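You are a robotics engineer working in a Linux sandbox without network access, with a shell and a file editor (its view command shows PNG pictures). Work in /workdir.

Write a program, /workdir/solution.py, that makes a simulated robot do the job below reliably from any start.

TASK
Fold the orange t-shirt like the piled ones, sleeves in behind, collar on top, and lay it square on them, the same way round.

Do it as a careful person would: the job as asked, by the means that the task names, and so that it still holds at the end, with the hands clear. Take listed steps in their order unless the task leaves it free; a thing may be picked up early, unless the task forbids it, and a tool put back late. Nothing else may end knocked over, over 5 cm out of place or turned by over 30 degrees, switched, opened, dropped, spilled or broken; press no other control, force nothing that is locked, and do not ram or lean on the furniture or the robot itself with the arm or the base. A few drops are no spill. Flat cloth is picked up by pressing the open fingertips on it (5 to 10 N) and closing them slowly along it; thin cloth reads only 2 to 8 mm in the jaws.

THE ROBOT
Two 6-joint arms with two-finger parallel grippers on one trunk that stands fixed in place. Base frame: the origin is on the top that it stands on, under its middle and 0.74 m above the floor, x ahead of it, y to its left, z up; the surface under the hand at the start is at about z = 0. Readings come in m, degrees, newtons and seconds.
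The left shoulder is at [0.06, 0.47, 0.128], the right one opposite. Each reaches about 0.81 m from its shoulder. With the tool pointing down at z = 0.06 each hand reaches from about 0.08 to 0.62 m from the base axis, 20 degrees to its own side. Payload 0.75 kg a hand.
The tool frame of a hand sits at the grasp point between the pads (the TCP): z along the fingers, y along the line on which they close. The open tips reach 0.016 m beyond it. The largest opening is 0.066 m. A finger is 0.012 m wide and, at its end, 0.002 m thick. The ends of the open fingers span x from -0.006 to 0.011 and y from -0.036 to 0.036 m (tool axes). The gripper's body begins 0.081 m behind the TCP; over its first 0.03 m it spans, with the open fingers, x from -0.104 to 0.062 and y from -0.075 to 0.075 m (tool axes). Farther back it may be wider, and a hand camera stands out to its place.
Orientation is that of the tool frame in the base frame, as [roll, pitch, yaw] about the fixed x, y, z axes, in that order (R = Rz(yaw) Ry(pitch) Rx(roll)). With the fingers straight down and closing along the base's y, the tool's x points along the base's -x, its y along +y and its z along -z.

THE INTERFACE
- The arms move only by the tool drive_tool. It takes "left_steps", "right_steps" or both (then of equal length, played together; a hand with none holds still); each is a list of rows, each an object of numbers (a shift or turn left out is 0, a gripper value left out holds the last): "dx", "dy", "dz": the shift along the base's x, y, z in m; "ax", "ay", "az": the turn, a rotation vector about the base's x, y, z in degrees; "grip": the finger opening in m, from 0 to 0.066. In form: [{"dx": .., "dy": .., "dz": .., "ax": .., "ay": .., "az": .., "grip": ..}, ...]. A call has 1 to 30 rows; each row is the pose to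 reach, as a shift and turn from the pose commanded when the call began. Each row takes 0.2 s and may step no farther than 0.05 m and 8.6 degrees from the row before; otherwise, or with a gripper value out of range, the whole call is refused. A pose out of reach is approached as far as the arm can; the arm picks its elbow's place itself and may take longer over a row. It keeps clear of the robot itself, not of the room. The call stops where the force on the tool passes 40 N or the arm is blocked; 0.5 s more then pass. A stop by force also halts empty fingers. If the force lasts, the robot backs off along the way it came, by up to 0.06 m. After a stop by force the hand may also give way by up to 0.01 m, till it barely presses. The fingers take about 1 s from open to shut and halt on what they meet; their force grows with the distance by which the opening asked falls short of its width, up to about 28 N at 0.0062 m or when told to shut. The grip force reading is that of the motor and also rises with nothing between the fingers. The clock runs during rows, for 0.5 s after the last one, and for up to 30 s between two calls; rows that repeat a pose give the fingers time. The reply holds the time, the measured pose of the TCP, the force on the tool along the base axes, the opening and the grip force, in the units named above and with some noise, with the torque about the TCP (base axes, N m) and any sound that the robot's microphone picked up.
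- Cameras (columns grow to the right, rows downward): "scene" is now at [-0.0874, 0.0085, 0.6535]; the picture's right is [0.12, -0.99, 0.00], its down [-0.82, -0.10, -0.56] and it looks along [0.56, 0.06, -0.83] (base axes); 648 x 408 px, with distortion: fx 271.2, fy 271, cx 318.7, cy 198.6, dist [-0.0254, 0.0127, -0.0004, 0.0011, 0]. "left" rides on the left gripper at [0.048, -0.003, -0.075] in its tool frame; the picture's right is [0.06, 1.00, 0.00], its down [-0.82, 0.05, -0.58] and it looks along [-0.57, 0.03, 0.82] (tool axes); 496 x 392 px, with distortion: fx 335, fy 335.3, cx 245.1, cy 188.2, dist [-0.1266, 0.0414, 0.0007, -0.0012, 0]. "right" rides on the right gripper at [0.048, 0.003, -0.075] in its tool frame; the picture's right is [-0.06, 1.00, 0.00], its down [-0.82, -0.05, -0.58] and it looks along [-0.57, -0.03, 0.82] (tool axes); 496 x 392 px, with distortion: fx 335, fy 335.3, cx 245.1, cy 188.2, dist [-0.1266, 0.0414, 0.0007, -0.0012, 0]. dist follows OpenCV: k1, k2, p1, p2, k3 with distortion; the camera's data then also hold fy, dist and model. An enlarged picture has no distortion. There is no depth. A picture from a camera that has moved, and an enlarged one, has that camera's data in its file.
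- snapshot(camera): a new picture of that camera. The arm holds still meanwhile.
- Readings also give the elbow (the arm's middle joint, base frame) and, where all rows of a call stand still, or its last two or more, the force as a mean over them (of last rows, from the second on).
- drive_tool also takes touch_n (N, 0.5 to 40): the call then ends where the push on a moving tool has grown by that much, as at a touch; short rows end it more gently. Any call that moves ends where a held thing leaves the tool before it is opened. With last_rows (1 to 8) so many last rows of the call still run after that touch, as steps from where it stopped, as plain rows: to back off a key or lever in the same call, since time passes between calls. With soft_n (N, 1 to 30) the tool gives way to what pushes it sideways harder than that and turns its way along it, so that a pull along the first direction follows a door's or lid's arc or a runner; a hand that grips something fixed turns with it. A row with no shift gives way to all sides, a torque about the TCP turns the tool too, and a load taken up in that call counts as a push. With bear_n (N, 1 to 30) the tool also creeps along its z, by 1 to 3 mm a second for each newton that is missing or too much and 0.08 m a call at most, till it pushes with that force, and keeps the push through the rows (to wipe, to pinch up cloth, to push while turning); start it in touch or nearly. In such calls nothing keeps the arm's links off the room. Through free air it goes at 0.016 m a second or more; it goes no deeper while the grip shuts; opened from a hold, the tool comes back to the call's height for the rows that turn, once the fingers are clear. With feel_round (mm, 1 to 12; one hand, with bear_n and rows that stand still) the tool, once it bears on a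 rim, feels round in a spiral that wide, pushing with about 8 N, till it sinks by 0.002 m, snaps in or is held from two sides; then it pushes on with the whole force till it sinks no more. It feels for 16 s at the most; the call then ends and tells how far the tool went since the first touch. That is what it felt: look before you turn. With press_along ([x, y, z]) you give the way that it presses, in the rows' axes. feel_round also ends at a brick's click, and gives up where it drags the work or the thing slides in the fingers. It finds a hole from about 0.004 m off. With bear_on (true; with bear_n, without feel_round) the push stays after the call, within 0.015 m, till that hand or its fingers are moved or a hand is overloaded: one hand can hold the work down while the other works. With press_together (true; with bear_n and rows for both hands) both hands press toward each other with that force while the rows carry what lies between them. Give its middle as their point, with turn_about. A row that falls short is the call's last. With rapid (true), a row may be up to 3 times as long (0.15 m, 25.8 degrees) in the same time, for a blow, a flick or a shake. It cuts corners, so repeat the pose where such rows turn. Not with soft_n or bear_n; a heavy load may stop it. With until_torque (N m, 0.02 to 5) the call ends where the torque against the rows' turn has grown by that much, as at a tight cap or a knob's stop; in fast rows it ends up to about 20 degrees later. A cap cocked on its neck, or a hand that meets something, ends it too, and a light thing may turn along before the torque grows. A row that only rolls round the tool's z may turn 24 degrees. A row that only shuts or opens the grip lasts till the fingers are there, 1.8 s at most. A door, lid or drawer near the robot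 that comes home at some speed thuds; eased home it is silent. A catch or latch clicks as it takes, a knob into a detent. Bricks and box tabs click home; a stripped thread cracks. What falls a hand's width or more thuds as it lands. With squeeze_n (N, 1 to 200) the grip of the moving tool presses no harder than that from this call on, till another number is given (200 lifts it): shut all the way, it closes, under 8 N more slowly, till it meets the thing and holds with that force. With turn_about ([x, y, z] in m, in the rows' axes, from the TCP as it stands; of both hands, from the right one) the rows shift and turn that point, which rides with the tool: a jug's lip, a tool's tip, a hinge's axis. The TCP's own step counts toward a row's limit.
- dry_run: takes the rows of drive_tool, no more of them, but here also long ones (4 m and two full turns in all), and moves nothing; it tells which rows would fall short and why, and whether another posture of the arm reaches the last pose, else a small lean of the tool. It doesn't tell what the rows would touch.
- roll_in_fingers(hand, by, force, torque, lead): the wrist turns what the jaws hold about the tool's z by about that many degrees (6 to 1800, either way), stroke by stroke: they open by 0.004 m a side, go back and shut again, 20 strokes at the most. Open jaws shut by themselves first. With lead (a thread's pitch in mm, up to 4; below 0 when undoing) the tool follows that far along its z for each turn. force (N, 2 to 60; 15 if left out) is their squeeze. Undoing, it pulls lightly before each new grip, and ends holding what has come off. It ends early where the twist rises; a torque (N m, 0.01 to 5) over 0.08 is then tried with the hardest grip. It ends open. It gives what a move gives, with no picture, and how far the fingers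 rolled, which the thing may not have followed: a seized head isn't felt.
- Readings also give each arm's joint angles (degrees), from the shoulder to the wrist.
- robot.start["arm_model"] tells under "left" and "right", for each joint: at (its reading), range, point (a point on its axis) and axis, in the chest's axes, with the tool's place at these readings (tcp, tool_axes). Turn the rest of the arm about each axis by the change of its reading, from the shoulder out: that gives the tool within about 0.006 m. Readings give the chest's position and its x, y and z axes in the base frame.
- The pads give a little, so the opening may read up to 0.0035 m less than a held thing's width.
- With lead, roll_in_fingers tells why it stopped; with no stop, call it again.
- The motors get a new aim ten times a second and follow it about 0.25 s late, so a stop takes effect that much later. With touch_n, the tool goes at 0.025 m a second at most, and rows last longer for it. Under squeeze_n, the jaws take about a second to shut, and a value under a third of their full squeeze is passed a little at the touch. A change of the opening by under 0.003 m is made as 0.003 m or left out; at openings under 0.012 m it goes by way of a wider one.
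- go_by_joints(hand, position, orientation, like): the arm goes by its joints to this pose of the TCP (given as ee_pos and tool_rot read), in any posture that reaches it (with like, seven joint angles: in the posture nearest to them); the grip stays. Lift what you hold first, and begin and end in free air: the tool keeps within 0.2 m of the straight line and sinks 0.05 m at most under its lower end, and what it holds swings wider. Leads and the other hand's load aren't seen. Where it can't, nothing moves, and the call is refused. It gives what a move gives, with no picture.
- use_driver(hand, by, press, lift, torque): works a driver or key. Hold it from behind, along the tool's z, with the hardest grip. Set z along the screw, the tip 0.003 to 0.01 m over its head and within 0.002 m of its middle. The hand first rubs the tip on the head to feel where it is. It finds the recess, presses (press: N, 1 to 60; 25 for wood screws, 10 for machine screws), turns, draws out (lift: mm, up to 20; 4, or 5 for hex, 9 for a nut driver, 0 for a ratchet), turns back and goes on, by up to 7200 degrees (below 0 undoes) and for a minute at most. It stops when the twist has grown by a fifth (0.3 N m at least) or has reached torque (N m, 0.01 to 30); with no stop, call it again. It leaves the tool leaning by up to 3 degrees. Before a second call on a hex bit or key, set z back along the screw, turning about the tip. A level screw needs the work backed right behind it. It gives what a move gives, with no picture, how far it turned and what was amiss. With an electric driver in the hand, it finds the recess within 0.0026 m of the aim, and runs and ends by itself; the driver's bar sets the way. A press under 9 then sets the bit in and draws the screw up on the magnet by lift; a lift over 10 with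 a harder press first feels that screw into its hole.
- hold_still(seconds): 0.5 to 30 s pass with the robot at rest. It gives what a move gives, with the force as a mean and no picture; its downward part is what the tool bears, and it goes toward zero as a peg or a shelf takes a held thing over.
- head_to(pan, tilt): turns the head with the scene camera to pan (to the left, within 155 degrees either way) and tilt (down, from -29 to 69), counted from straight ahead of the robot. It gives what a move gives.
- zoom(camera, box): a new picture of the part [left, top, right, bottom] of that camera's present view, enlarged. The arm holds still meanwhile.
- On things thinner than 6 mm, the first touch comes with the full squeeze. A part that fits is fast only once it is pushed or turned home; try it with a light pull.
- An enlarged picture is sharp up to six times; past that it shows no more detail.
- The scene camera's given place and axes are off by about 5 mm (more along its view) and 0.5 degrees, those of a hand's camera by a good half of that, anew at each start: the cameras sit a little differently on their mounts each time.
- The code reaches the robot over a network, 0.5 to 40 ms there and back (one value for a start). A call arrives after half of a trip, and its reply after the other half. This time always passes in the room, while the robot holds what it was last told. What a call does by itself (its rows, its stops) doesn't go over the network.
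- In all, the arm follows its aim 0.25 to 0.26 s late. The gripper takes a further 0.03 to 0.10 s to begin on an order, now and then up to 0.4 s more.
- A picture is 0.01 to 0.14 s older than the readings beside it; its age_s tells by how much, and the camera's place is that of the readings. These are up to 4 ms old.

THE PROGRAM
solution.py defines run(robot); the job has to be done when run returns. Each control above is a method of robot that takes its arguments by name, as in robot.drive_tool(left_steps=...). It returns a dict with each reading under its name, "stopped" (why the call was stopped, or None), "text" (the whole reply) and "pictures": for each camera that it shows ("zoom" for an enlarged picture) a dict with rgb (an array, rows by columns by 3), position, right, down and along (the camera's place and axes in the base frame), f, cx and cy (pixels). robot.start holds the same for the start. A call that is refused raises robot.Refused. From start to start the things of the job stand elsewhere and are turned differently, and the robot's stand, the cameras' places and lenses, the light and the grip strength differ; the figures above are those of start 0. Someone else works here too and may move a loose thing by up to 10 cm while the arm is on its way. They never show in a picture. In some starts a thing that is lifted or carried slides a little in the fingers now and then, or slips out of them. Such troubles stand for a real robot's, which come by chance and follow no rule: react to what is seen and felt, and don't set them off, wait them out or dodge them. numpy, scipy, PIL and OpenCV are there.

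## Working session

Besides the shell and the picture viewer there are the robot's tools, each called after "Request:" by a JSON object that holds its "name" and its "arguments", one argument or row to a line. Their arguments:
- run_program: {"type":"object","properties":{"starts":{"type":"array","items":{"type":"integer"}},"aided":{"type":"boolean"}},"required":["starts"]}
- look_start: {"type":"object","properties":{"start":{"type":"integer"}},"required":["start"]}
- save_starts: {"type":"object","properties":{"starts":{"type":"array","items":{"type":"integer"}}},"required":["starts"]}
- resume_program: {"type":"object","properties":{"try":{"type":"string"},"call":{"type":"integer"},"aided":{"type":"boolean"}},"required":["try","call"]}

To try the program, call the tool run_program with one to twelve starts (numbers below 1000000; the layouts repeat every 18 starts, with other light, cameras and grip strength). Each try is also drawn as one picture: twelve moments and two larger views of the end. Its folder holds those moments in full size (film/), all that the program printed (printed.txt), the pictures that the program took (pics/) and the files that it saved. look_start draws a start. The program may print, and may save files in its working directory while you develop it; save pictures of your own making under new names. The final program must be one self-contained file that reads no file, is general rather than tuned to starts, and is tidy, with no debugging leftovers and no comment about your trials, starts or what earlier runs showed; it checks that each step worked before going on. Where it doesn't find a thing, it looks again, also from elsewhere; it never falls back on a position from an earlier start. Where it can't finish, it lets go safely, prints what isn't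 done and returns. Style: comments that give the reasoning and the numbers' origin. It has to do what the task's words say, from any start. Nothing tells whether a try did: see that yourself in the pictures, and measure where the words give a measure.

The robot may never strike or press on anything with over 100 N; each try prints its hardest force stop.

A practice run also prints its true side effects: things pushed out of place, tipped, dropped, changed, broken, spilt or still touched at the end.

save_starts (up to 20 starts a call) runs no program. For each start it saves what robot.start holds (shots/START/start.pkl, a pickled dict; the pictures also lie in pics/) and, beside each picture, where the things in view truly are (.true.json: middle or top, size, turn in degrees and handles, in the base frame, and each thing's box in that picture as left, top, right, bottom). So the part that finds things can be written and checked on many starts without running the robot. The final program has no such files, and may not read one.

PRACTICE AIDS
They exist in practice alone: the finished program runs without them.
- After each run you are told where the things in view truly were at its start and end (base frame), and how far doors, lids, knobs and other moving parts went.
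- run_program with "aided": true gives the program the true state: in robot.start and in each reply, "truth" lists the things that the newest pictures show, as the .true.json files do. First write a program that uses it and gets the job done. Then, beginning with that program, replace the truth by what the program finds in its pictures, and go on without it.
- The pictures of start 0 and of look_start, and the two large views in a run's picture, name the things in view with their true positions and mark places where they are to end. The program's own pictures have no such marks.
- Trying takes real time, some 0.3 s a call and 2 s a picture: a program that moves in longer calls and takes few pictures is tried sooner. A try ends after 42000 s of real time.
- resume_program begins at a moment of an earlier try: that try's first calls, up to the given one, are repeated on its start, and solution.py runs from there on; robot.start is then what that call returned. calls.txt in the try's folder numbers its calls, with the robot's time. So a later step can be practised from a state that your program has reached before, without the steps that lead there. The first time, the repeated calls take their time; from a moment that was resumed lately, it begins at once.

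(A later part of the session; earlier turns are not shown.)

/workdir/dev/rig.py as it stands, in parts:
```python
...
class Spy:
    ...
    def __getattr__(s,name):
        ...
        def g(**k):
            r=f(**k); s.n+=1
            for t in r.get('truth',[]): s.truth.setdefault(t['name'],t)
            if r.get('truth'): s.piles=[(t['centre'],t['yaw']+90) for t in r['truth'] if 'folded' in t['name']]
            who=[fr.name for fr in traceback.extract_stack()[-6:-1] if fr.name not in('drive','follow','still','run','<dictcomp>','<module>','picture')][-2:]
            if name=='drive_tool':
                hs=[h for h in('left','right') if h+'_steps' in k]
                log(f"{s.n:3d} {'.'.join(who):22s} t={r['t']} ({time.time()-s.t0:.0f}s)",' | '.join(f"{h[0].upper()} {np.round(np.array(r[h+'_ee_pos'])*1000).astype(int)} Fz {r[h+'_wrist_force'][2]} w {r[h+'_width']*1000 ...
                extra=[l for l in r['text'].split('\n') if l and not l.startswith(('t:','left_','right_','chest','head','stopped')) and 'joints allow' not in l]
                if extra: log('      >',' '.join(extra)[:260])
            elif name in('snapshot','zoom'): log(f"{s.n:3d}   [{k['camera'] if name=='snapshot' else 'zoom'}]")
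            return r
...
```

Request:
{"name": "run_program", "arguments": {
  "starts": [0,1,3,5,6,9,13,17,8,2,10,4],
  "aided": true
}}

```text
start 0: the program ran to its end; ended at 65 s after 50 calls; force stops 0; side effects: none; picture: runs/012_start0/film.png
truly, at the start (base frame, m): work t-shirt middle [0.305, 0.002, 0.007], its own corners (two of the hem, then the upper outer ends) [[0.471, 0.162, 0.002], [0.259, -0.288, 0.002], [0.268, -0.342, 0.008], [0.506, 0.33, 0.018]], the middle of its top edge [0.261, 0.04, 0.01], 46% lying open
truly, at the end (base frame, m): work t-shirt middle [0.354, 0.078, 0.008], its own corners (two of the hem, then the upper outer ends) [[0.562, -0.28, 0.002], [0.237, -0.267, 0.02], [0.334, 0.241, 0.025], [0.613, 0.268, 0.001]], the middle of its top edge [0.318, 0.28, 0.002], 71% lying open; folded work t-shirt middle [0.38, -0.591, 0.029], turned -99.0 degrees; folded work t-shirt middle [0.394, -0.602, 0.009], turned -101.0 degrees

start 1: the program ran to its end; ended at 62 s after 50 calls; force stops 0; side effects: none; picture: runs/012_start1/film.png
truly, at the start (base frame, m): work t-shirt middle [0.359, -0.02, 0.007], its own corners (two of the hem, then the upper outer ends) [[0.499, 0.163, 0.002], [0.356, -0.313, 0.002], [0.373, -0.365, 0.008], [0.509, 0.335, 0.018]], the middle of its top edge [0.309, 0.012, 0.01], 45% lying open
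truly, at the end (base frame, m): work t-shirt middle [0.348, 0.082, 0.007], its own corners (two of the hem, then the upper outer ends) [[0.557, -0.269, 0.002], [0.236, -0.273, 0.019], [0.324, 0.24, 0.025], [0.633, 0.274, 0.001]], the middle of its top edge [0.297, 0.237, 0.002], 69% lying open; folded work t-shirt middle [0.381, -0.633, 0.029], turned -71.0 degrees; folded work t-shirt middle [0.396, -0.637, 0.009], turned -74.0 degrees

start 3: the program ran to its end; ended at 51 s after 40 calls; force stops 0; side effects: work tee is still touched; picture: runs/012_start3/film.png
truly, at the start (base frame, m): work t-shirt middle [0.417, -0.065, 0.007], its own corners (two of the hem, then the upper outer ends) [[0.574, 0.104, 0.002], [0.386, -0.357, 0.002], [0.398, -0.41, 0.008], [0.599, 0.273, 0.018]], the middle of its top edge [0.37, -0.029, 0.01], 46% lying open; folded work t-shirt middle [0.452, -0.654, 0.029], turned -80.0 degrees; folded work t-shirt middle [0.468, -0.65, 0.009], turned -83.0 degrees
truly, at the end (base frame, m): work t-shirt middle [0.367, 0.186, 0.046], its own corners (two of the hem, then the upper outer ends) [[0.532, 0.303, 0.002], [0.342, -0.093, 0.002], [0.341, 0.147, 0.309], [0.558, 0.472, 0.018]], the middle of its top edge [0.329, 0.171, 0.01], 38% lying open

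start 5: the program ran to its end; ended at 73 s after 55 calls; force stops 0; side effects: work pile was pushed out of place; work tee is still touched; picture: runs/012_start5/film.png
truly, at the start (base frame, m): work t-shirt middle [0.447, 0.18, 0.007], its own corners (two of the hem, then the upper outer ends) [[0.569, 0.375, 0.002], [0.472, -0.112, 0.002], [0.494, -0.162, 0.008], [0.562, 0.547, 0.018]], the middle of its top edge [0.395, 0.206, 0.01], 46% lying open; folded work t-shirt middle [0.366, -0.402, 0.029], turned -85.0 degrees; folded work t-shirt middle [0.383, -0.403, 0.009], turned -87.0 degrees
truly, at the end (base frame, m): work t-shirt middle [0.369, 0.17, 0.058], its own corners (two of the hem, then the upper outer ends) [[0.527, 0.266, 0.002], [0.359, -0.141, 0.002], [0.338, 0.189, 0.354], [0.549, 0.435, 0.018]], the middle of its top edge [0.33, 0.137, 0.02], 35% lying open; folded work t-shirt middle [0.361, -0.53, 0.029], turned -89.0 degrees; folded work t-shirt middle [0.381, -0.523, 0.009], turned -89.0 degrees

start 6: the program ran to its end; ended at 79 s after 64 calls; force stops 0; side effects: none; picture: runs/012_start6/film.png
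truly, at the start (base frame, m): work t-shirt middle [0.389, 0.047, 0.007], its own corners (two of the hem, then the upper outer ends) [[0.567, 0.191, 0.002], [0.317, -0.238, 0.002], [0.321, -0.292, 0.008], [0.618, 0.356, 0.018]], the middle of its top edge [0.348, 0.089, 0.01], 46% lying open
truly, at the end (base frame, m): work t-shirt middle [0.347, 0.063, 0.008], its own corners (two of the hem, then the upper outer ends) [[0.552, -0.294, 0.002], [0.246, -0.271, 0.016], [0.333, 0.267, 0.021], [0.579, 0.26, 0.001]], the middle of its top edge [0.289, 0.303, 0.002], 70% lying open; folded work t-shirt middle [0.442, -0.564, 0.029], turned -86.0 degrees; folded work t-shirt middle [0.458, -0.567, 0.009], turned -89.0 degrees

start 9: the program ran to its end; ended at 278 s after 217 calls; force stops 0; side effects: none; picture: runs/012_start9/film.png
truly, at the start (base frame, m): work t-shirt middle [0.416, 0.057, 0.007], its own corners (two of the hem, then the upper outer ends) [[0.519, 0.263, 0.002], [0.469, -0.231, 0.002], [0.495, -0.279, 0.008], [0.497, 0.433, 0.018]], the middle of its top edge [0.362, 0.079, 0.01], 46% lying open
truly, at the end (base frame, m): work t-shirt middle [0.38, -0.559, 0.052], its own corners (two of the hem, then the upper outer ends) [[0.479, -0.462, 0.041], [0.521, -0.678, 0.04], [0.482, -0.587, 0.04], [0.459, -0.468, 0.05]], the middle of its top edge [0.564, -0.512, 0.036], 33% lying open; folded work t-shirt middle [0.379, -0.556, 0.029], turned -78.0 degrees; folded work t-shirt middle [0.395, -0.543, 0.009], turned -78.0 degrees

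start 13: the program ran to its end; ended at 245 s after 172 calls; force stops 3, the hardest at 40 N; side effects: work pile was pushed out of place; picture: runs/012_start13/film.png
truly, at the start (base frame, m): work t-shirt middle [0.364, -0.03, 0.007], its own corners (two of the hem, then the upper outer ends) [[0.559, 0.093, 0.002], [0.259, -0.304, 0.002], [0.257, -0.358, 0.008], [0.627, 0.25, 0.018]], the middle of its top edge [0.328, 0.017, 0.01], 46% lying open
truly, at the end (base frame, m): work t-shirt middle [0.311, 0.252, 0.013], its own corners (two of the hem, then the upper outer ends) [[0.3, 0.384, 0.008], [0.223, 0.349, 0.018], [0.164, 0.317, 0.012], [0.31, 0.341, 0.009]], the middle of its top edge [0.288, 0.422, 0.002], 27% lying open

start 17: the program ran to its end; ended at 308 s after 221 calls; force stops 2, the hardest at 40 N; side effects: work pile was pushed out of place; work pile is still touched; picture: runs/012_start17/film.png
truly, at the start (base frame, m): work t-shirt middle [0.428, -0.031, 0.007], its own corners (two of the hem, then the upper outer ends) [[0.553, 0.163, 0.002], [0.449, -0.323, 0.002], [0.47, -0.373, 0.008], [0.549, 0.335, 0.018]], the middle of its top edge [0.376, -0.003, 0.01], 45% lying open
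truly, at the end (base frame, m): work t-shirt middle [0.334, -0.489, 0.051], its own corners (two of the hem, then the upper outer ends) [[0.409, -0.61, 0.037], [0.252, -0.599, 0.012], [0.234, -0.588, 0.015], [0.373, -0.558, 0.06]], the middle of its top edge [0.413, -0.619, 0.007], 24% lying open; folded work t-shirt middle [0.333, -0.414, 0.028], turned -141.0 degrees; folded work t-shirt middle [0.331, -0.399, 0.009], turned -136.0 degrees

start 8: the program ran to its end; ended at 20 s after 13 calls; force stops 0; side effects: none; picture: runs/012_start8/film.png
truly, at the start (base frame, m): work t-shirt middle [0.433, -0.028, 0.007], its own corners (two of the hem, then the upper outer ends) [[0.519, 0.186, 0.002], [0.509, -0.311, 0.002], [0.54, -0.356, 0.008], [0.482, 0.354, 0.018]], the middle of its top edge [0.377, -0.011, 0.01], 46% lying open; folded work t-shirt middle [0.399, -0.583, 0.029], turned -82.0 degrees; folded work t-shirt middle [0.415, -0.58, 0.009], turned -84.0 degrees
truly, at the end (base frame, m): work t-shirt middle [0.381, 0.185, 0.007], its own corners (two of the hem, then the upper outer ends) [[0.54, 0.349, 0.002], [0.342, -0.102, 0.002], [0.352, -0.155, 0.006], [0.574, 0.515, 0.018]], the middle of its top edge [0.335, 0.221, 0.01], 45% lying open; folded work t-shirt middle [0.399, -0.583, 0.029], turned -82.0 degrees; folded work t-shirt middle [0.415, -0.58, 0.009], turned -84.0 degrees

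start 2: the program ran to its end; ended at 65 s after 61 calls; force stops 0; side effects: work tee is still touched; picture: runs/012_start2/film.png
truly, at the start (base frame, m): work t-shirt middle [0.353, 0.044, 0.007], its own corners (two of the hem, then the upper outer ends) [[0.444, 0.255, 0.002], [0.422, -0.241, 0.002], [0.451, -0.287, 0.008], [0.412, 0.424, 0.018]], the middle of its top edge [0.297, 0.062, 0.01], 46% lying open
truly, at the end (base frame, m): work t-shirt middle [0.365, 0.208, 0.016], its own corners (two of the hem, then the upper outer ends) [[0.538, 0.351, 0.002], [0.337, -0.097, 0.002], [0.229, 0.099, 0.014], [0.565, 0.52, 0.018]], the middle of its top edge [0.33, 0.221, 0.01], 40% lying open

start 10: the program ran to its end; ended at 300 s after 222 calls; force stops 0; side effects: work pile was pushed out of place; work tee is still touched; picture: runs/012_start10/film.png
truly, at the start (base frame, m): work t-shirt middle [0.364, 0.006, 0.007], its own corners (two of the hem, then the upper outer ends) [[0.551, 0.14, 0.002], [0.276, -0.274, 0.002], [0.277, -0.329, 0.008], [0.61, 0.301, 0.018]], the middle of its top edge [0.325, 0.05, 0.01], 46% lying open
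truly, at the end (base frame, m): work t-shirt middle [0.341, -0.576, 0.046], its own corners (two of the hem, then the upper outer ends) [[0.47, -0.68, 0.053], [0.212, -0.722, 0.007], [0.238, -0.683, 0.046], [0.432, -0.665, 0.061]], the middle of its top edge [0.487, -0.71, 0.029], 34% lying open; folded work t-shirt middle [0.342, -0.567, 0.029], turned -166.0 degrees; folded work t-shirt middle [0.352, -0.552, 0.009], turned -159.0 degrees

start 4: the program ran to its end; ended at 243 s after 196 calls; force stops 0; side effects: work pile was pushed out of place; work tee is still touched; picture: runs/012_start4/film.png
truly, at the start (base frame, m): work t-shirt middle [0.375, 0.038, 0.007], its own corners (two of the hem, then the upper outer ends) [[0.514, 0.222, 0.002], [0.375, -0.256, 0.002], [0.392, -0.307, 0.008], [0.522, 0.393, 0.018]], the middle of its top edge [0.325, 0.069, 0.01], 45% lying open
truly, at the end (base frame, m): work t-shirt middle [0.296, 0.242, 0.013], its own corners (two of the hem, then the upper outer ends) [[0.299, 0.389, 0.003], [0.183, 0.368, 0.012], [0.167, 0.248, 0.001], [0.309, 0.308, 0.024]], the middle of its top edge [0.282, 0.415, 0.002], 28% lying open; folded work t-shirt middle [0.379, -0.178, 0.029], turned -73.0 degrees; folded work t-shirt middle [0.392, -0.181, 0.009], turned -75.0 degrees
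```

```bash
cd /workdir; for r in runs/012_*; do echo == $r; grep -E '^Shape|aim |MISSED|REFUSED|Failed|Error|pinch |stopped|>' $r/log.txt | cut -c1-170; done | head -230
```

```text
== runs/012_start0
 12 grasp.aim              t=20.9 (346s) L [299 -30 136] Fz -0.8 w 36.7/0 
 14 grasp.aim              t=22.1 (351s) L [316 -79  54] Fz 1.0 w 36.7/0 
  aim left far 0.002 near -0.001 tilt 1.7 along 0.028
 25 grasp.aim              t=33.7 (900s) R [283 -92 152] Fz -0.7 w 38.5/0 
 27 grasp.aim              t=34.9 (953s) R [293 -75  61] Fz 0.8 w 38.5/0 
  aim right far 0.012 near 0.009 tilt 1.7 along 0.021
 34 first_side.grasp       t=41.4 (1200s) R [310 -87  19] Fz 3.1 w 18.5/0 stopped in row 1 (right hand): the held thing left the tool; the commanded pose is now the measu
Shape Frame([0.377 0.029], -0.1) length 0.609 widths 0.421 0.403 collar->low 0.217 ->high 0.205 notch 0.005 area 0.258
    raise Failed('not flat')
sol_012.Failed: not flat
== runs/012_start1
 12 grasp.aim              t=20.2 (352s) L [302 -32 137] Fz 0.3 w 36.8/0 
 14 grasp.aim              t=21.4 (356s) L [326 -85  54] Fz -0.3 w 36.8/0 
  aim left far -0.001 near -0.0 tilt -0.6 along 0.028
 25 grasp.aim              t=32.7 (916s) R [293 -98 152] Fz -0.7 w 38.6/0 
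 27 grasp.aim              t=33.8 (967s) R [303 -79  61] Fz 0.3 w 38.6/0 
  aim right far -0.011 near -0.01 tilt -0.6 along 0.02
Shape Frame([0.373 0.016], 0.6) length 0.600 widths 0.411 0.425 collar->low 0.111 ->high 0.300 notch 0.002 area 0.257
    raise Failed('not flat')
sol_012.Failed: not flat
== runs/012_start10
 13 first_side.pinch       t=21.9 (453s) L [312  33  65] Fz -0.2 w 40.0/0 
 14 first_side.pinch       t=22.9 (464s) L [320  27  33] Fz 0.9 w 40.0/0 
 16 first_side.pinch       t=26.9 (689s) L [320  27  23] Fz 2.5 w 18.1/1 
 17 first_side.pinch       t=27.8 (751s) L [320  27  23] Fz 2.4 w 2.2/26 
  pinch 2.0 0.0022
 21 grasp.aim              t=32.8 (1005s) R [ 291 -102  152] Fz -1.0 w 39.4/0 
 23 grasp.aim              t=34.0 (1053s) R [304 -82  60] Fz 0.1 w 39.4/0 
  aim right far -0.004 near -0.004 tilt -0.0 along 0.01
Shape Frame([0.366 0.017], 0.2) length 0.661 widths 0.433 0.385 collar->low 0.172 ->high 0.262 notch 0.031 area 0.272
 46 grasp.aim              t=67.6 (1982s) L [113 210 155] Fz -0.5 w 35.1/0 
 48 grasp.aim              t=68.8 (1986s) L [120 197  62] Fz 0.5 w 35.1/0 
  aim left far 0.026 near 0.02 tilt 3.4 along None
Shape Frame([0.371 0.014], -1.3) length 0.660 widths 0.413 0.392 collar->low 0.154 ->high 0.259 notch 0.033 area 0.266
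 65 grasp.aim              t=91.5 (2378s) L [570 288 146] Fz -0.8 w 39.2/0 | R [ 556 -315  150] Fz -1.5 w 39.4/0 
 68 grasp.aim              t=92.8 (2382s) L [596 262  61] Fz 0.3 w 39.2/0 | R [ 551 -313   61] Fz 1.0 w 39.4/0 
  aim left far -0.022 near -0.018 tilt -2.3 along None
  aim right far -0.007 near -0.012 tilt 2.9 along 0.023
Shape Frame([0.312 0.011], 0.2) length 0.663 widths 0.297 0.277 collar->low 0.149 ->high 0.148 notch 0.033 area 0.186
Shape Frame([0.326 0.284], -3.5) length 0.664 widths 0.287 0.272 collar->low 0.144 ->high 0.143 notch 0.034 area 0.182
 99 grasp.aim              t=136.6 (3042s) L [170 -46 152] Fz -1.1 w 38.9/0 | R [398 -64 152] Fz -1.4 w 38.9/0 
102 grasp.aim              t=137.8 (3047s) L [173 -42  63] Fz 0.6 w 38.9/0 | R [403 -44  61] Fz 1.0 w 38.9/0 
  aim left far 0.009 near 0.005 tilt 2.3 along 0.036
  aim right far 0.003 near -0.001 tilt 2.3 along 0.005
Shape Frame([ 0.315 -0.075], -8.2) length 0.336 widths 0.283 0.297 collar->low 0.137 ->high 0.147 notch 0.031 area 0.093
Shape Frame([0.321 0.25 ], 13.8) length 0.335 widths 0.284 0.300 collar->low 0.138 ->high 0.146 notch 0.031 area 0.093
166 grasp.aim              t=230.0 (3874s) L [492 128 148] Fz -0.8 w 53.2/0 | R [153  16 143] Fz -0.7 w 52.7/0 
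169 grasp.aim              t=231.2 (3879s) L [490 145  56] Fz -0.6 w 53.2/0 | R [190  50  54] Fz 0.4 w 52.7/0 
  aim left far 0.002 near -0.002 tilt 2.3 along None
  aim right far -0.018 near -0.018 tilt -0.0 along None
== runs/012_start13
 12 first_side.pinch       t=22.0 (428s) L [324 -36  64] Fz 0.1 w 40.5/0 
 13 first_side.pinch       t=22.9 (440s) L [327 -42  32] Fz 1.1 w 40.5/0 
 15 first_side.pinch       t=26.9 (707s) L [328 -41  24] Fz 4.6 w 19.7/0 
 16 first_side.pinch       t=27.8 (767s) L [328 -40  24] Fz 3.2 w 2.0/33 
  pinch 2.0 0.002
 20 grasp.aim              t=32.9 (1023s) R [288 -94 150] Fz -0.4 w 39.4/0 
 22 grasp.aim              t=33.9 (1062s) R [298 -76  62] Fz 1.5 w 39.4/0 
  aim right far 0.017 near 0.013 tilt 2.3 along 0.028
Shape Frame([0.363 0.011], -0.6) length 0.655 widths 0.416 0.405 collar->low 0.124 ->high 0.292 notch 0.020 area 0.278
 46 grasp.aim              t=63.9 (1887s) L [563 292 153] Fz -0.8 w 38.9/0 | R [ 559 -327  153] Fz -2.4 w 38.8/0 
 49 grasp.aim              t=65.1 (1891s) L [565 282  59] Fz 0.9 w 38.9/0 | R [ 551 -323   62] Fz 1.0 w 38.8/0 
  aim left far 0.004 near -0.001 tilt 2.9 along None
  aim right far 0.004 near 0.007 tilt -1.7 along 0.017
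Shape Frame([0.29  0.005], 1.2) length 0.662 widths 0.279 0.274 collar->low 0.116 ->high 0.163 notch 0.022 area 0.180
Shape Frame([0.32  0.261], -2.8) length 0.649 widths 0.288 0.268 collar->low 0.122 ->high 0.166 notch 0.020 area 0.177
 79 grasp.aim              t=109.7 (2678s) L [132 -71 150] Fz -1.2 w 39.3/0 | R [394 -97 151] Fz -0.7 w 39.3/0 
 82 grasp.aim              t=110.9 (2682s) L [156 -63  57] Fz -0.5 w 39.3/0 | R [396 -76  61] Fz 1.8 w 39.3/0 
  aim left far -0.005 near -0.004 tilt -0.6 along -0.004
  aim right far 0.014 near 0.011 tilt 1.7 along 0.01
Shape Frame([ 0.304 -0.033], 2.9) length 0.359 widths 0.290 0.293 collar->low 0.149 ->high 0.142 notch 0.017 area 0.099
149 move_pile.shove        t=211.2 (3715s) R [ 122 -173   15] Fz 4.3 w 66.0/1 stopped in row 4 (right hand): the force on the tool passed its limit at 40 N (the readings 
      > stops so far: 1, the hardest at 40 N
      > stops so far: 1, the hardest at 40 N
      > stops so far: 1, the hardest at 40 N
      > stops so far: 1, the hardest at 40 N
      > stops so far: 1, the hardest at 40 N
      > stops so far: 1, the hardest at 40 N
      > stops so far: 1, the hardest at 40 N
      > stops so far: 1, the hardest at 40 N
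160 move_pile.shove        t=227.4 (3746s) R [ 129 -170   15] Fz 3.2 w 66.0/1 stopped in row 4 (right hand): the force on the tool passed its limit at 40 N (the readings 
      > stops so far: 2, the hardest at 40 N
      > stops so far: 2, the hardest at 40 N
      > stops so far: 2, the hardest at 40 N
      > stops so far: 2, the hardest at 40 N
      > stops so far: 2, the hardest at 40 N
      > stops so far: 2, the hardest at 40 N
169 move_pile.shove        t=241.2 (3776s) R [ 126 -171   16] Fz 4.8 w 66.0/0 stopped in row 4 (right hand): the force on the tool passed its limit at 40 N (the readings 
      > stops so far: 3, the hardest at 40 N
      > stops so far: 3, the hardest at 40 N
      > stops so far: 3, the hardest at 40 N
    raise Failed('pile')
sol_012.Failed: pile
== runs/012_start17
 12 first_side.pinch       t=22.0 (454s) L [335 -46  61] Fz -0.3 w 40.3/0 
 13 first_side.pinch       t=23.0 (473s) L [335 -48  26] Fz -0.1 w 40.3/0 
 15 first_side.pinch       t=26.0 (735s) L [337 -49  22] Fz 9.1 w 19.0/1 
 16 first_side.pinch       t=31.5 (1129s) L [338 -48  22] Fz 6.6 w 4.2/9 
  pinch 2.0 0.0042
 20 grasp.aim              t=37.1 (1358s) R [ 303 -102  152] Fz 0.1 w 39.5/0 
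 22 grasp.aim              t=38.2 (1406s) R [317 -85  60] Fz 0.8 w 39.5/0 
  aim right far -0.019 near -0.012 tilt -4.0 along 0.017
 28 first_side.grasp       t=44.1 (1626s) R [332 -79  23] Fz 0.7 w 19.8/0 stopped in row 1 (right hand): the held thing left the tool; the commanded pose is now the measu
Shape Frame([0.377 0.026], 0.4) length 0.695 widths 0.403 0.411 collar->low 0.149 ->high 0.253 notch 0.020 area 0.290
 45 grasp.aim              t=73.1 (2309s) L [575 304 152] Fz -1.0 w 39.1/0 | R [ 574 -322  148] Fz -1.2 w 38.8/0 
 48 grasp.aim              t=74.4 (2314s) L [592 285  61] Fz 1.6 w 39.1/0 | R [ 572 -316   60] Fz 1.5 w 38.8/0 
  aim left far -0.002 near -0.002 tilt -0.0 along None
  aim right far 0.007 near 0.003 tilt 2.3 along 0.004
Shape Frame([0.311 0.026], 0.3) length 0.697 widths 0.299 0.278 collar->low 0.150 ->high 0.149 notch 0.021 area 0.198
Shape Frame([0.332 0.291], -3.0) length 0.655 widths 0.293 0.277 collar->low 0.143 ->high 0.150 notch 0.010 area 0.188
 79 grasp.aim              t=116.6 (3019s) L [173 -46 152] Fz -2.1 w 39.1/0 | R [413 -70 148] Fz -0.4 w 39.1/0 
 82 grasp.aim              t=118.0 (3024s) L [182 -42  59] Fz 0.3 w 39.1/0 | R [414 -49  62] Fz 0.7 w 39.1/0 
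  aim left far -0.007 near -0.007 tilt -0.0 along 0.009
  aim right far -0.021 near -0.014 tilt -4.0 along 0.016
Shape Frame([ 0.332 -0.033], -0.3) length 0.358 widths 0.305 0.289 collar->low 0.162 ->high 0.143 notch 0.019 area 0.102
149 move_pile.shove        t=209.2 (3830s) R [ 123 -210   23] Fz 6.2 w 65.4/0 stopped in row 4 (right hand): the force on the tool passed its limit at 40 N (the readings 
      > stops so far: 1, the hardest at 40 N
      > stops so far: 1, the hardest at 40 N
      > stops so far: 1, the hardest at 40 N
      > stops so far: 1, the hardest at 40 N
      > stops so far: 1, the hardest at 40 N
      > stops so far: 1, the hardest at 40 N
      > stops so far: 1, the hardest at 40 N
      > stops so far: 1, the hardest at 40 N
160 move_pile.shove        t=225.2 (3870s) R [ 156 -209   22] Fz 2.2 w 65.7/0 stopped in row 4 (right hand): the force on the tool passed its limit at 40 N (the readings 
      > stops so far: 2, the hardest at 40 N
      > stops so far: 2, the hardest at 40 N
      > stops so far: 2, the hardest at 40 N
Shape Frame([0.319 0.257], 13.6) length 0.358 widths 0.302 0.289 collar->low 0.153 ->high 0.149 notch 0.019 area 0.101
167 grasp.aim              t=236.9 (3898s) L [481 105 147] Fz -1.9 w 53.2/0 | R [156  24 138] Fz 0.2 w 52.8/0 
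      > stops so far: 2, the hardest at 40 N
170 grasp.aim              t=237.9 (3902s) L [482 125  55] Fz -0.8 w 53.2/0 | R [189  55  52] Fz 0.2 w 52.8/0 
      > stops so far: 2, the hardest at 40 N
  aim left far -0.004 near -0.004 tilt -0.0 along 0.019
  aim right far -0.02 near -0.015 tilt -2.9 along None
      > stops so far: 2, the hardest at 40 N
      > stops so far: 2, the hardest at 40 N
      > stops so far: 2, the hardest at 40 N
      > stops so far: 2, the hardest at 40 N
      > stops so far: 2, the hardest at 40 N
      > stops so far: 2, the hardest at 40 N
      > stops so far: 2, the hardest at 40 N
      > stops so far: 2, the hardest at 40 N
      > stops so far: 2, the hardest at 40 N
      > stops so far: 2, the hardest at 40 N
      > stops so far: 2, the hardest at 40 N
      > stops so far: 2, the hardest at 40 N
      > stops so far: 2, the hardest at 40 N
      > stops so far: 2, the hardest at 40 N
      > stops so far: 2, the hardest at 40 N
      > stops so far: 2, the hardest at 40 N
      > stops so far: 2, the hardest at 40 N
      > stops so far: 2, the hardest at 40 N
      > stops so far: 2, the hardest at 40 N
      > stops so far: 2, the hardest at 40 N
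      > stops so far: 2, the hardest at 40 N
      > stops so far: 2, the hardest at 40 N
      > stops so far: 2, the hardest at 40 N
      > stops so far: 2, the hardest at 40 N
      > stops so far: 2, the hardest at 40 N
== runs/012_start2
 13 first_side.pinch       t=21.4 (422s) L [310  32  66] Fz -1.3 w 39.8/0 
 14 first_side.pinch       t=22.3 (424s) L [318  26  35] Fz 1.4 w 39.8/0 
 17 first_side.pinch       t=26.2 (653s) L [318  26  21] Fz 3.2 w 20.2/0 
 18 first_side.pinch       t=31.7 (992s) L [318  26  21] Fz 4.1 w 2.6/5 
  pinch 2.0 0.0026
 22 grasp.aim              t=36.5 (1302s) R [ 292 -102  153] Fz -0.4 w 38.7/0 
 24 grasp.aim              t=37.6 (1349s) R [303 -81  61] Fz 1.2 w 38.7/0 
  aim right far -0.0 near 0.001 tilt -0.6 along 0.026
  MISSED ['right']
 35 grasp.aim              t=46.3 (1718s) R [ 302 -106  156] Fz -0.3 w 39.0/0 
 37 grasp.aim              t=47.5 (1758s) R [305 -92  71] Fz 0.5 w 39.0/0 
  aim right far 0.003 near -0.0 tilt 1.7 along 0.017
  MISSED ['right']
 48 grasp.aim              t=55.9 (2058s) R [ 298 -116  157] Fz 0.1 w 39.0/0 
 50 grasp.aim              t=57.0 (2097s) R [300 -96  67] Fz 1.0 w 39.0/0 
  aim right far 0.003 near -0.001 tilt 2.3 along 0.019
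  MISSED ['right']
    raise Failed('missed')
sol_012.Failed: missed
== runs/012_start3
 12 grasp.aim              t=21.9 (418s) L [305 -33 134] Fz 0.7 w 37.4/0 
 14 grasp.aim              t=23.1 (423s) L [329 -86  52] Fz 1.0 w 37.4/0 
  aim left far -0.0 near 0.001 tilt -0.6 along 0.04
 26 grasp.aim              t=36.3 (1019s) R [300 -98 146] Fz -1.3 w 39.3/0 
 28 grasp.aim              t=37.2 (1057s) R [310 -83  62] Fz 0.4 w 39.3/0 
  aim right far -0.007 near -0.003 tilt -2.3 along 0.02
 39 first_side.carry       t=51.1 (1570s) L [342 153 324] Fz -1.5 w 1.8/34 | R [ 328 -148  155] Fz -1.6 w 0.0/0 stopped in row 7 (right hand): the held thing left the too
    raise Failed(self.arms.last['stopped'])
sol_012.Failed: stopped in row 7 (right hand): the held thing left the tool; the commanded pose is now the measured one
== runs/012_start4
 13 first_side.pinch       t=21.7 (396s) L [308  39  67] Fz 0.2 w 40.3/0 
 14 first_side.pinch       t=22.6 (418s) L [318  29  32] Fz 0.6 w 40.3/0 
 16 first_side.pinch       t=26.1 (661s) L [319  28  24] Fz 2.5 w 18.1/0 
 17 first_side.pinch       t=31.6 (1028s) L [320  28  24] Fz 3.7 w 3.0/14 
  pinch 2.0 0.003
 21 grasp.aim              t=36.5 (1252s) R [296 -98 150] Fz 0.4 w 39.2/0 
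 23 grasp.aim              t=37.4 (1289s) R [301 -76  63] Fz 0.8 w 39.2/0 
  aim right far -0.003 near -0.002 tilt -0.6 along 0.005
Shape Frame([0.378 0.029], 2.1) length 0.689 widths 0.412 0.398 collar->low 0.158 ->high 0.254 notch 0.019 area 0.282
 46 grasp.aim              t=69.9 (2222s) L [583 310 144] Fz -1.9 w 38.9/0 | R [ 582 -316  151] Fz -1.0 w 38.9/0 
 49 grasp.aim              t=71.0 (2227s) L [595 280  54] Fz 1.6 w 38.9/0 | R [ 576 -310   60] Fz 0.7 w 38.9/0 
  aim left far None near None tilt 0.0 along None
  aim right far -0.013 near -0.014 tilt 0.6 along 0.012
  MISSED ['left']
 64 grasp.aim              t=84.6 (2499s) L [587 322 153] Fz 0.3 w 38.9/0 
 66 grasp.aim              t=85.7 (2528s) L [590 290  73] Fz 2.0 w 38.9/0 
  aim left far -0.006 near -0.004 tilt -1.1 along None
Shape Frame([0.315 0.022], 4.0) length 0.692 widths 0.290 0.280 collar->low 0.159 ->high 0.131 notch 0.019 area 0.193
Shape Frame([0.324 0.294], -2.2) length 0.681 widths 0.294 0.277 collar->low 0.161 ->high 0.133 notch 0.018 area 0.189
 92 grasp.aim              t=119.0 (3063s) L [171 -47 151] Fz -1.3 w 38.5/0 | R [406 -68 151] Fz -1.5 w 38.5/0 
 95 grasp.aim              t=120.2 (3067s) L [173 -37  60] Fz -0.3 w 38.5/0 | R [406 -50  60] Fz 1.0 w 38.5/0 
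  aim left far 0.012 near 0.003 tilt 5.2 along 0.037
  aim right far -0.002 near 0.002 tilt -2.3 along 0.002
Shape Frame([ 0.311 -0.028], 2.2) length 0.348 widths 0.293 0.327 collar->low 0.163 ->high 0.130 notch 0.018 area 0.101
Shape Frame([0.311 0.25 ], 14.5) length 0.343 widths 0.295 0.327 collar->low 0.163 ->high 0.132 notch 0.019 area 0.100
154 grasp.aim              t=210.5 (4020s) L [486 113 148] Fz -0.7 w 45.1/0 | R [128  24 144] Fz -0.6 w 44.8/0 
157 grasp.aim              t=211.7 (4024s) L [494 128  58] Fz 0.3 w 45.1/0 | R [163  56  59] Fz 1.6 w 44.8/0 
  aim left far None near None tilt 0.0 along None
  aim right far 0.004 near 0.003 tilt 0.6 along 0.018
  MISSED ['left']
171 grasp.aim              t=224.7 (4320s) L [475  93 150] Fz -0.9 w 44.4/0 
173 grasp.aim              t=225.8 (4348s) L [490 127  71] Fz -0.4 w 44.4/0 
  aim left far None near None tilt 0.0 along None
  MISSED ['left']
183 grasp.aim              t=233.8 (4575s) L [465  81 142] Fz -0.6 w 45.5/0 
185 grasp.aim              t=235.1 (4607s) L [482 122  71] Fz -0.5 w 45.5/0 
  aim left far None near None tilt 0.0 along None
  MISSED ['left']
```

View /workdir/runs/012_start9/film.png

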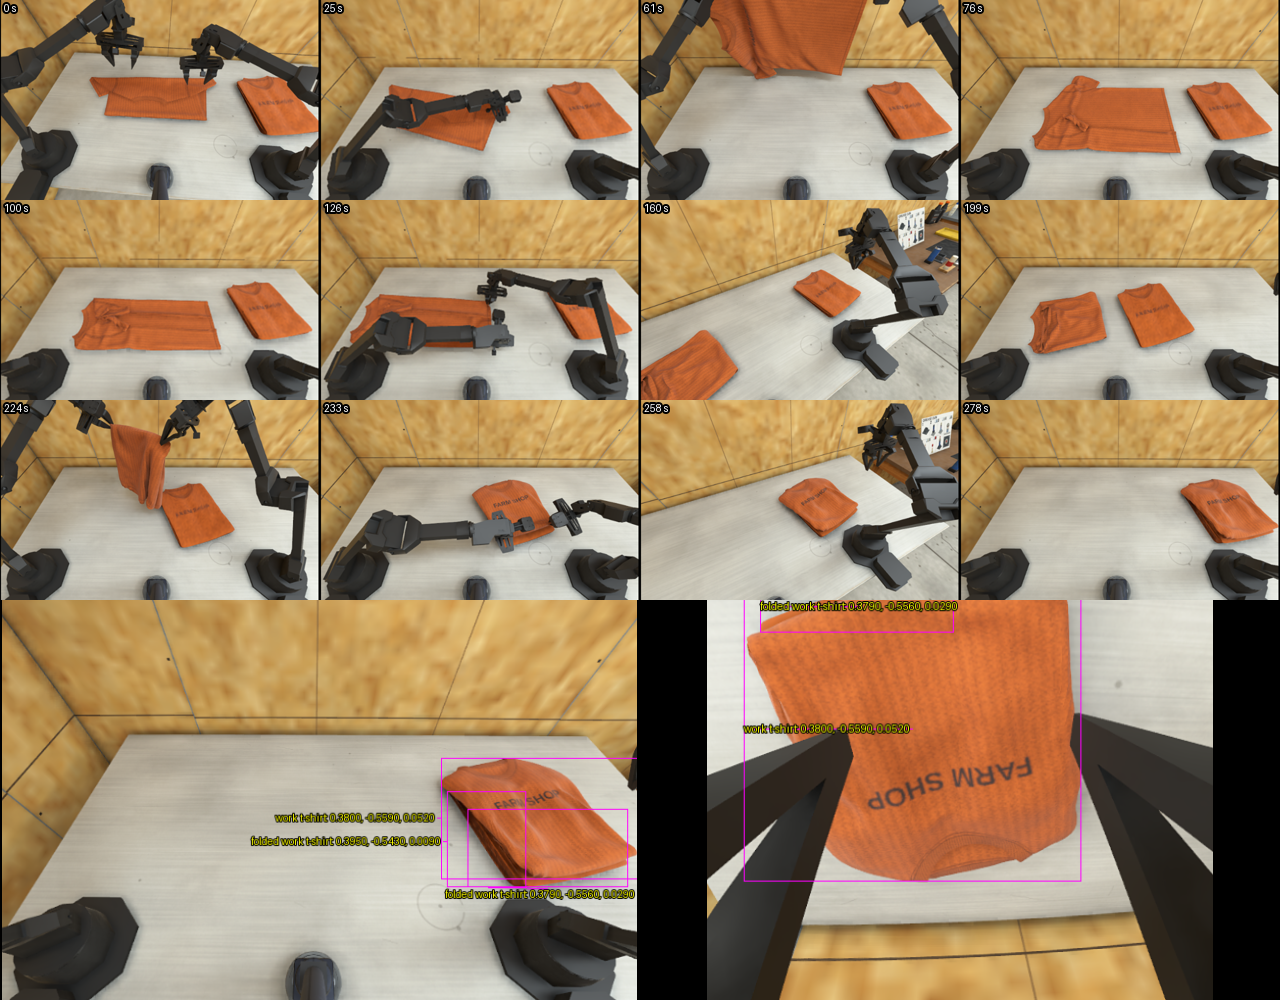

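```bash
cd /workdir; sed -i "s/and 'joints allow' not in l\]/and 'joints allow' not in l and 'stops so far' not in l]/" dev/rig.py; python dev/after.py 012 all 4 0.0018 0.05 0.75 -0.38 0.5 0
```

```text
(no output)
```

View /workdir/view/t.png

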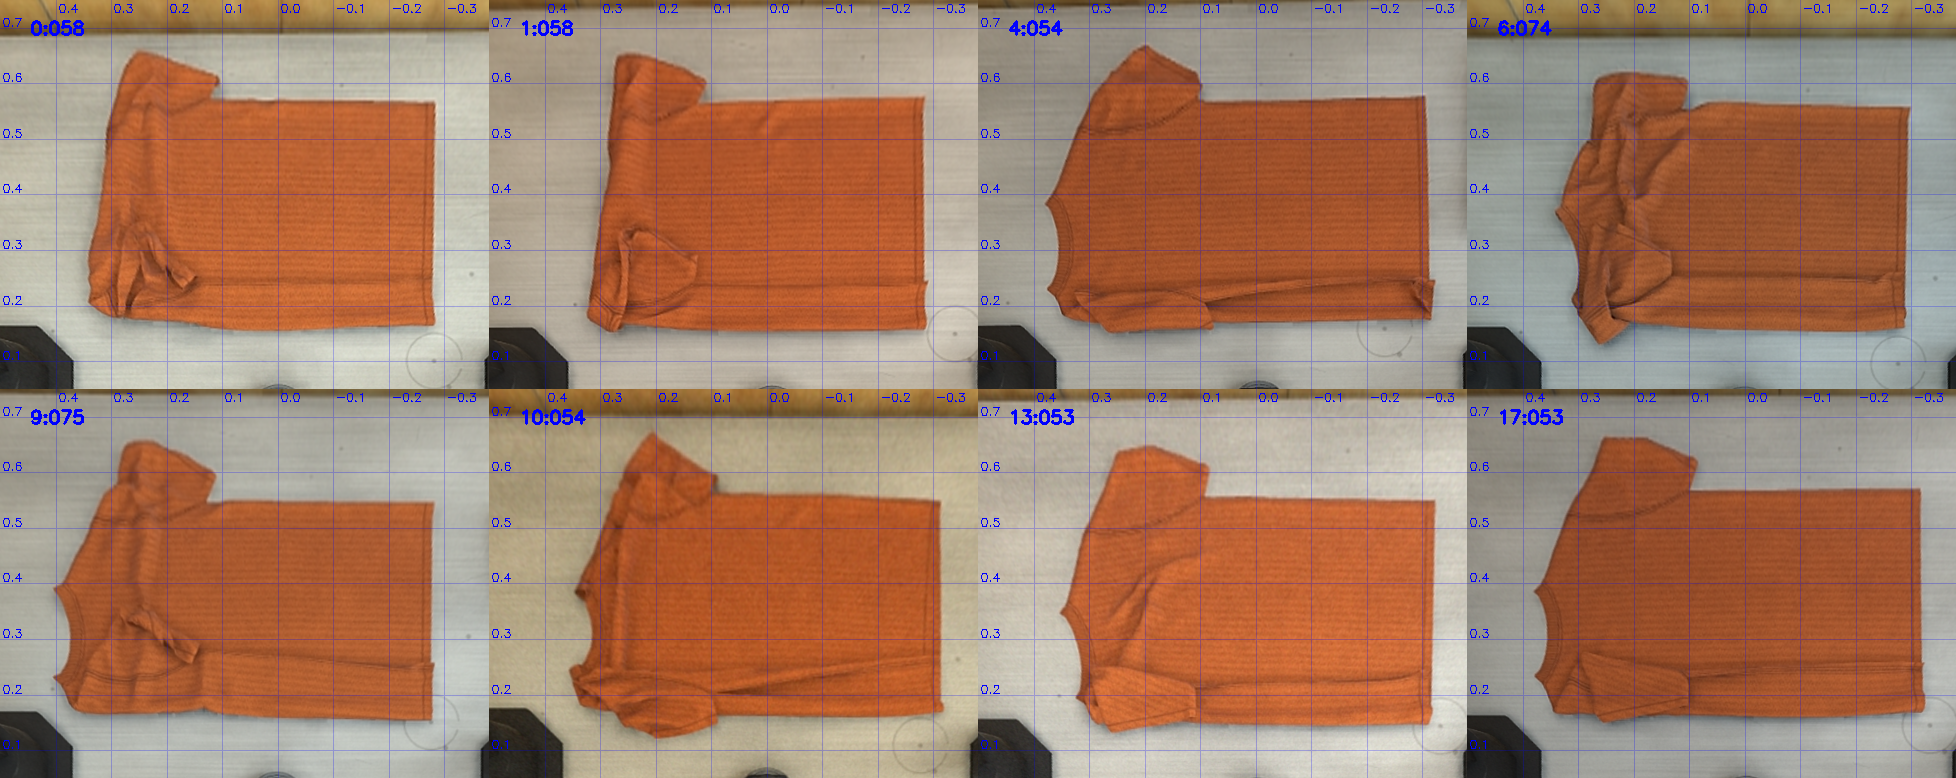

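```bash
cd /workdir; grep -h '  pinch ' runs/010_*/log.txt | tr '\n' ';'; echo; for n in 2 3 5 6 9 0 17; do echo == $n; awk '/aim right/{f=1} f&&/first_side.carry/{print; exit} f' runs/012_start$n/log.txt | grep -vE '\[(right|scene)\]|grasp.aim' | cut -c1-150 | sed 's/first_side.grasp  */fg /'; done; tail -8 runs/012_start8/log.txt | cut -c1-200
```

```text
  pinch 2.0 0.0031;  pinch 2.0 0.0035;  pinch 2.0 0.0035;  pinch 2.0 0.0046;  pinch 2.0 0.0;  pinch 3.0 0.005;  pinch 2.0 0.0034;  pinch 2.0 0.0042;  pinch 2.0 0.0041;  pinch 2.0 0.0042;  pinch 2.0 0.0029;  pinch 2.0 0.0046;
== 2
  aim right far -0.0 near 0.001 tilt -0.6 along 0.026
 26 fg t=38.6 (1389s) R [322 -94  46] Fz 1.2 w 38.7/0 
 27 fg t=39.5 (1424s) R [323 -95  20] Fz 0.1 w 38.7/0 
 28 grasp.bear             t=40.8 (1475s) R [324 -94  16] Fz 17.4 w 39.7/3 
 29 grasp.bear             t=41.9 (1515s) R [324 -94  16] Fz 5.7 w 38.7/0 
 31 fg t=43.0 (1566s) R [323 -95  16] Fz 1.2 w 19.7/0 
 32 fg t=44.5 (1631s) R [325 -92  15] Fz 10.8 w 0.0/26 
  MISSED ['right']
 34 fg t=45.2 (1671s) R [319 -99  32] Fz -1.8 w 0.0/25 
  aim right far 0.003 near -0.0 tilt 1.7 along 0.017
 39 fg t=48.4 (1791s) R [318 -94  45] Fz 0.1 w 39.0/0 
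 40 fg t=49.3 (1822s) R [326 -90  27] Fz 1.2 w 39.0/0 
 41 grasp.bear             t=50.6 (1865s) R [326 -91  17] Fz 11.5 w 39.4/2 
 42 grasp.bear             t=51.7 (1901s) R [326 -91  17] Fz 8.4 w 39.2/1 
 44 fg t=52.6 (1932s) R [326 -92  16] Fz 1.2 w 19.2/0 
 45 fg t=54.1 (1980s) R [328 -89  15] Fz 11.1 w 0.0/25 
  MISSED ['right']
 47 fg t=54.8 (2013s) R [322 -96  33] Fz -0.9 w 0.0/25 
  aim right far 0.003 near -0.001 tilt 2.3 along 0.019
 52 fg t=58.0 (2128s) R [320 -96  45] Fz -0.5 w 39.0/0 
 53 fg t=59.0 (2157s) R [327 -90  27] Fz 1.5 w 39.0/0 
 54 grasp.bear             t=60.3 (2195s) R [328 -89  18] Fz 12.1 w 39.4/1 
 55 grasp.bear             t=61.4 (2226s) R [328 -89  18] Fz 8.1 w 39.0/0 
 57 fg t=62.5 (2256s) R [329 -89  16] Fz 2.1 w 19.0/0 
 58 fg t=64.0 (2294s) R [329 -89  14] Fz 9.0 w 0.0/25 
  MISSED ['right']
 60 fg t=64.7 (2314s) R [324 -94  31] Fz -1.3 w 0.0/25 
Traceback (most recent call last):
  File "solution.py", line 20, in run
    job.first_side(); job.second_side(job.sleeve()); job.line_up(); job.halve(); job.aside(); job.fetch(); job.place(); job.restore()
    ~~~~~~~~~~~~~~^^
  File "/workdir/dev/sol_012.py", line 548, in first_side
    self.grasp({'right': Grip(loose.world((0.045, -0.094)), unit(loose.angle - 96), pointing(loose.angle - 6), unit(loose.angle - 6))})
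    ~~~~~~~~~~^^^^^^^^^^^^^^^^^^^^^^^^^^^^^^^^^^^^^^^^^^^^^^^^^^^^^^^^^^^^^^^^^^^^^^^^^^^^^^^^^^^^^^^^^^^^^^^^^^^^^^^^^^^^^^^^^^^^^^^^^
  File "/workdir/dev/sol_012.py", line 445, in grasp
    raise Failed('missed')
sol_012.Failed: missed

== 3
  aim right far -0.007 near -0.003 tilt -2.3 along 0.02
 30 fg t=38.2 (1095s) R [322 -87  48] Fz 0.9 w 39.3/0 
 31 fg t=39.1 (1127s) R [323 -87  20] Fz 1.2 w 39.3/0 
 32 grasp.bear             t=40.5 (1176s) R [323 -86  18] Fz 16.0 w 40.0/2 
 33 grasp.bear             t=41.6 (1217s) R [323 -86  18] Fz 5.4 w 39.1/0 
 35 fg t=42.8 (1257s) R [323 -86  17] Fz 5.1 w 19.2/0 
 36 fg t=48.3 (1467s) R [324 -85  17] Fz 8.5 w 2.5/13 
 37 fg t=49.0 (1495s) R [324 -85  17] Fz 8.5 w 2.5/14 
 39 first_side.carry       t=51.1 (1570s) L [342 153 324] Fz -1.5 w 1.8/34 | R [ 328 -148  155] Fz -1.6 w 0.0/0 stopped in row 7 (right hand): the hel
== 5
  aim right far 0.004 near 0.001 tilt 1.7 along 0.022
 45 fg t=59.6 (1166s) R [322 -84  45] Fz 0.9 w 39.1/0 
 46 fg t=60.5 (1201s) R [327 -82  24] Fz 1.3 w 39.1/0 
 47 grasp.bear             t=61.9 (1244s) R [327 -81  15] Fz 12.0 w 39.6/1 
 48 grasp.bear             t=63.0 (1281s) R [327 -81  15] Fz 8.0 w 39.3/1 
 50 fg t=64.0 (1320s) R [327 -82  14] Fz 1.6 w 19.5/0 
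 51 fg t=69.5 (1527s) R [328 -80  14] Fz 9.1 w 2.0/8 
 52 fg t=70.3 (1563s) R [328 -80  14] Fz 9.3 w 2.0/8 
 54 first_side.carry       t=72.9 (1683s) L [336 181 362] Fz -2.0 w 2.0/24 | R [ 335 -186  220] Fz -1.2 w 0.0/0 stopped in row 10 (right hand): the he
== 6
  aim right far -0.004 near -0.002 tilt -1.1 along 0.02
 29 fg t=36.1 (998s) R [317 -87  47] Fz 1.2 w 39.5/0 
 30 fg t=37.1 (1036s) R [318 -86  21] Fz 1.4 w 39.5/0 
 31 grasp.bear             t=38.4 (1087s) R [319 -86  20] Fz 13.8 w 40.3/3 
 32 grasp.bear             t=39.6 (1127s) R [318 -86  20] Fz 4.8 w 39.1/0 
 34 fg t=40.7 (1165s) R [318 -86  20] Fz 0.7 w 19.4/0 
 35 fg t=42.0 (1212s) R [319 -84  18] Fz 10.7 w 0.0/24 
  MISSED ['right']
 37 fg t=42.8 (1238s) R [314 -91  37] Fz -2.1 w 0.0/24 
  aim right far -0.004 near -0.004 tilt -0.0 along 0.019
 42 fg t=46.1 (1347s) R [314 -85  44] Fz 0.4 w 39.1/0 
 43 fg t=47.1 (1382s) R [322 -79  26] Fz 0.6 w 39.1/0 
 44 grasp.bear             t=48.4 (1427s) R [323 -77  21] Fz 16.8 w 39.9/3 
 45 grasp.bear             t=49.5 (1463s) R [323 -77  21] Fz 4.8 w 38.8/0 
 47 fg t=51.8 (1538s) R [322 -79  19] Fz 14.7 w 19.4/4 
 48 fg t=57.4 (1754s) R [323 -77  19] Fz 8.0 w 2.7/14 
 49 fg t=58.1 (1779s) R [323 -77  19] Fz 7.4 w 2.7/14 
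 51 first_side.carry       t=64.1 (1942s) L [560 246 664] Fz -2.6 w 2.3/33 | R [ 553 -255  555] Fz -2.5 w 2.7/13 
== 9
  aim right far -0.006 near -0.004 tilt -1.1 along 0.016
 30 fg t=36.8 (1070s) R [322 -85  46] Fz 1.2 w 38.8/0 
 31 fg t=37.8 (1106s) R [325 -87  22] Fz 0.1 w 38.8/0 
 32 grasp.bear             t=39.1 (1159s) R [325 -87  18] Fz 16.1 w 39.7/3 
 33 grasp.bear             t=40.2 (1202s) R [325 -87  18] Fz 5.0 w 38.6/0 
 35 fg t=41.2 (1237s) R [325 -88  18] Fz 0.6 w 19.7/0 
 36 fg t=42.8 (1307s) R [327 -85  17] Fz 12.0 w 0.0/20 
 37 fg t=43.5 (1339s) R [327 -85  17] Fz 13.7 w 0.0/21 
  MISSED ['right']
 39 fg t=44.5 (1379s) R [322 -92  35] Fz -1.2 w 0.0/21 stopped in row 1 (right hand): the held thing left the tool; the commanded 
  aim right far -0.002 near -0.001 tilt -0.6 along 0.019
 44 fg t=47.7 (1491s) R [320 -90  45] Fz 0.7 w 39.0/0 
 45 fg t=48.6 (1522s) R [327 -84  24] Fz 1.4 w 39.0/0 
 46 grasp.bear             t=50.0 (1580s) R [329 -82  20] Fz 17.0 w 40.0/2 
 47 grasp.bear             t=51.1 (1627s) R [328 -82  20] Fz 3.9 w 39.0/0 
 49 fg t=52.8 (1706s) R [328 -82  18] Fz 5.7 w 19.3/0 
 50 fg t=54.8 (1769s) R [330 -80  18] Fz 8.5 w 2.2/26 
 52 first_side.carry       t=60.8 (1933s) L [559 242 659] Fz -3.5 w 2.2/20 | R [ 552 -255  555] Fz -0.8 w 2.3/26 
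== 0
  aim right far 0.012 near 0.009 tilt 1.7 along 0.021
 29 fg t=35.9 (992s) R [309 -90  47] Fz 0.9 w 38.5/0 
 30 fg t=36.8 (1027s) R [309 -90  24] Fz 1.3 w 38.5/0 
 31 grasp.bear             t=38.2 (1079s) R [310 -89  20] Fz 16.0 w 39.4/2 
 32 grasp.bear             t=39.3 (1121s) R [310 -89  20] Fz 5.3 w 38.5/0 
 34 fg t=41.4 (1200s) R [310 -87  19] Fz 3.1 w 18.5/0 stopped in row 1 (right hand): the held thing left the tool; the commanded p
 35 fg t=43.7 (1277s) R [311 -85  20] Fz 7.5 w 2.2/27 
 37 first_side.carry       t=49.8 (1483s) L [559 243 658] Fz -2.5 w 1.8/28 | R [ 554 -256  552] Fz -3.6 w 2.0/28 
== 17
  aim right far -0.019 near -0.012 tilt -4.0 along 0.017
 24 fg t=39.2 (1442s) R [332 -80  48] Fz 0.0 w 39.5/0 
 25 fg t=40.1 (1474s) R [332 -79  24] Fz 11.9 w 39.9/1 
 26 grasp.bear             t=41.5 (1521s) R [332 -79  24] Fz 8.0 w 39.5/1 
 28 fg t=44.1 (1626s) R [332 -79  23] Fz 0.7 w 19.8/0 stopped in row 1 (right hand): the held thing left the tool; the commanded p
 29 fg t=49.6 (1858s) R [333 -77  23] Fz 7.9 w 3.0/4 
 30 fg t=50.3 (1884s) R [333 -77  23] Fz 7.9 w 3.0/4 
 32 first_side.carry       t=56.1 (2062s) L [568 272 600] Fz -3.0 w 3.4/8 | R [ 566 -281  571] Fz -3.2 w 3.0/4 
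    ~~~~~~~~~~^^^^^^^^^^^^^^^^^^^^^^^^^^^^^^^^^^^^^^^^
  File "/workdir/dev/sol_012.py", line 511, in pinch
    rot = arms.touching('left', spot, pointing(yaw))
  File "/workdir/dev/sol_012.py", line 276, in touching
    raise Failed('out of reach')
sol_012.Failed: out of reach

 13   [scene]
```

```bash
cd /workdir; python dev/grid.py 012 320 right 1,2,3,5,6,7 2,3,5,6,9,0,17,4
```

```text
(no output)
```

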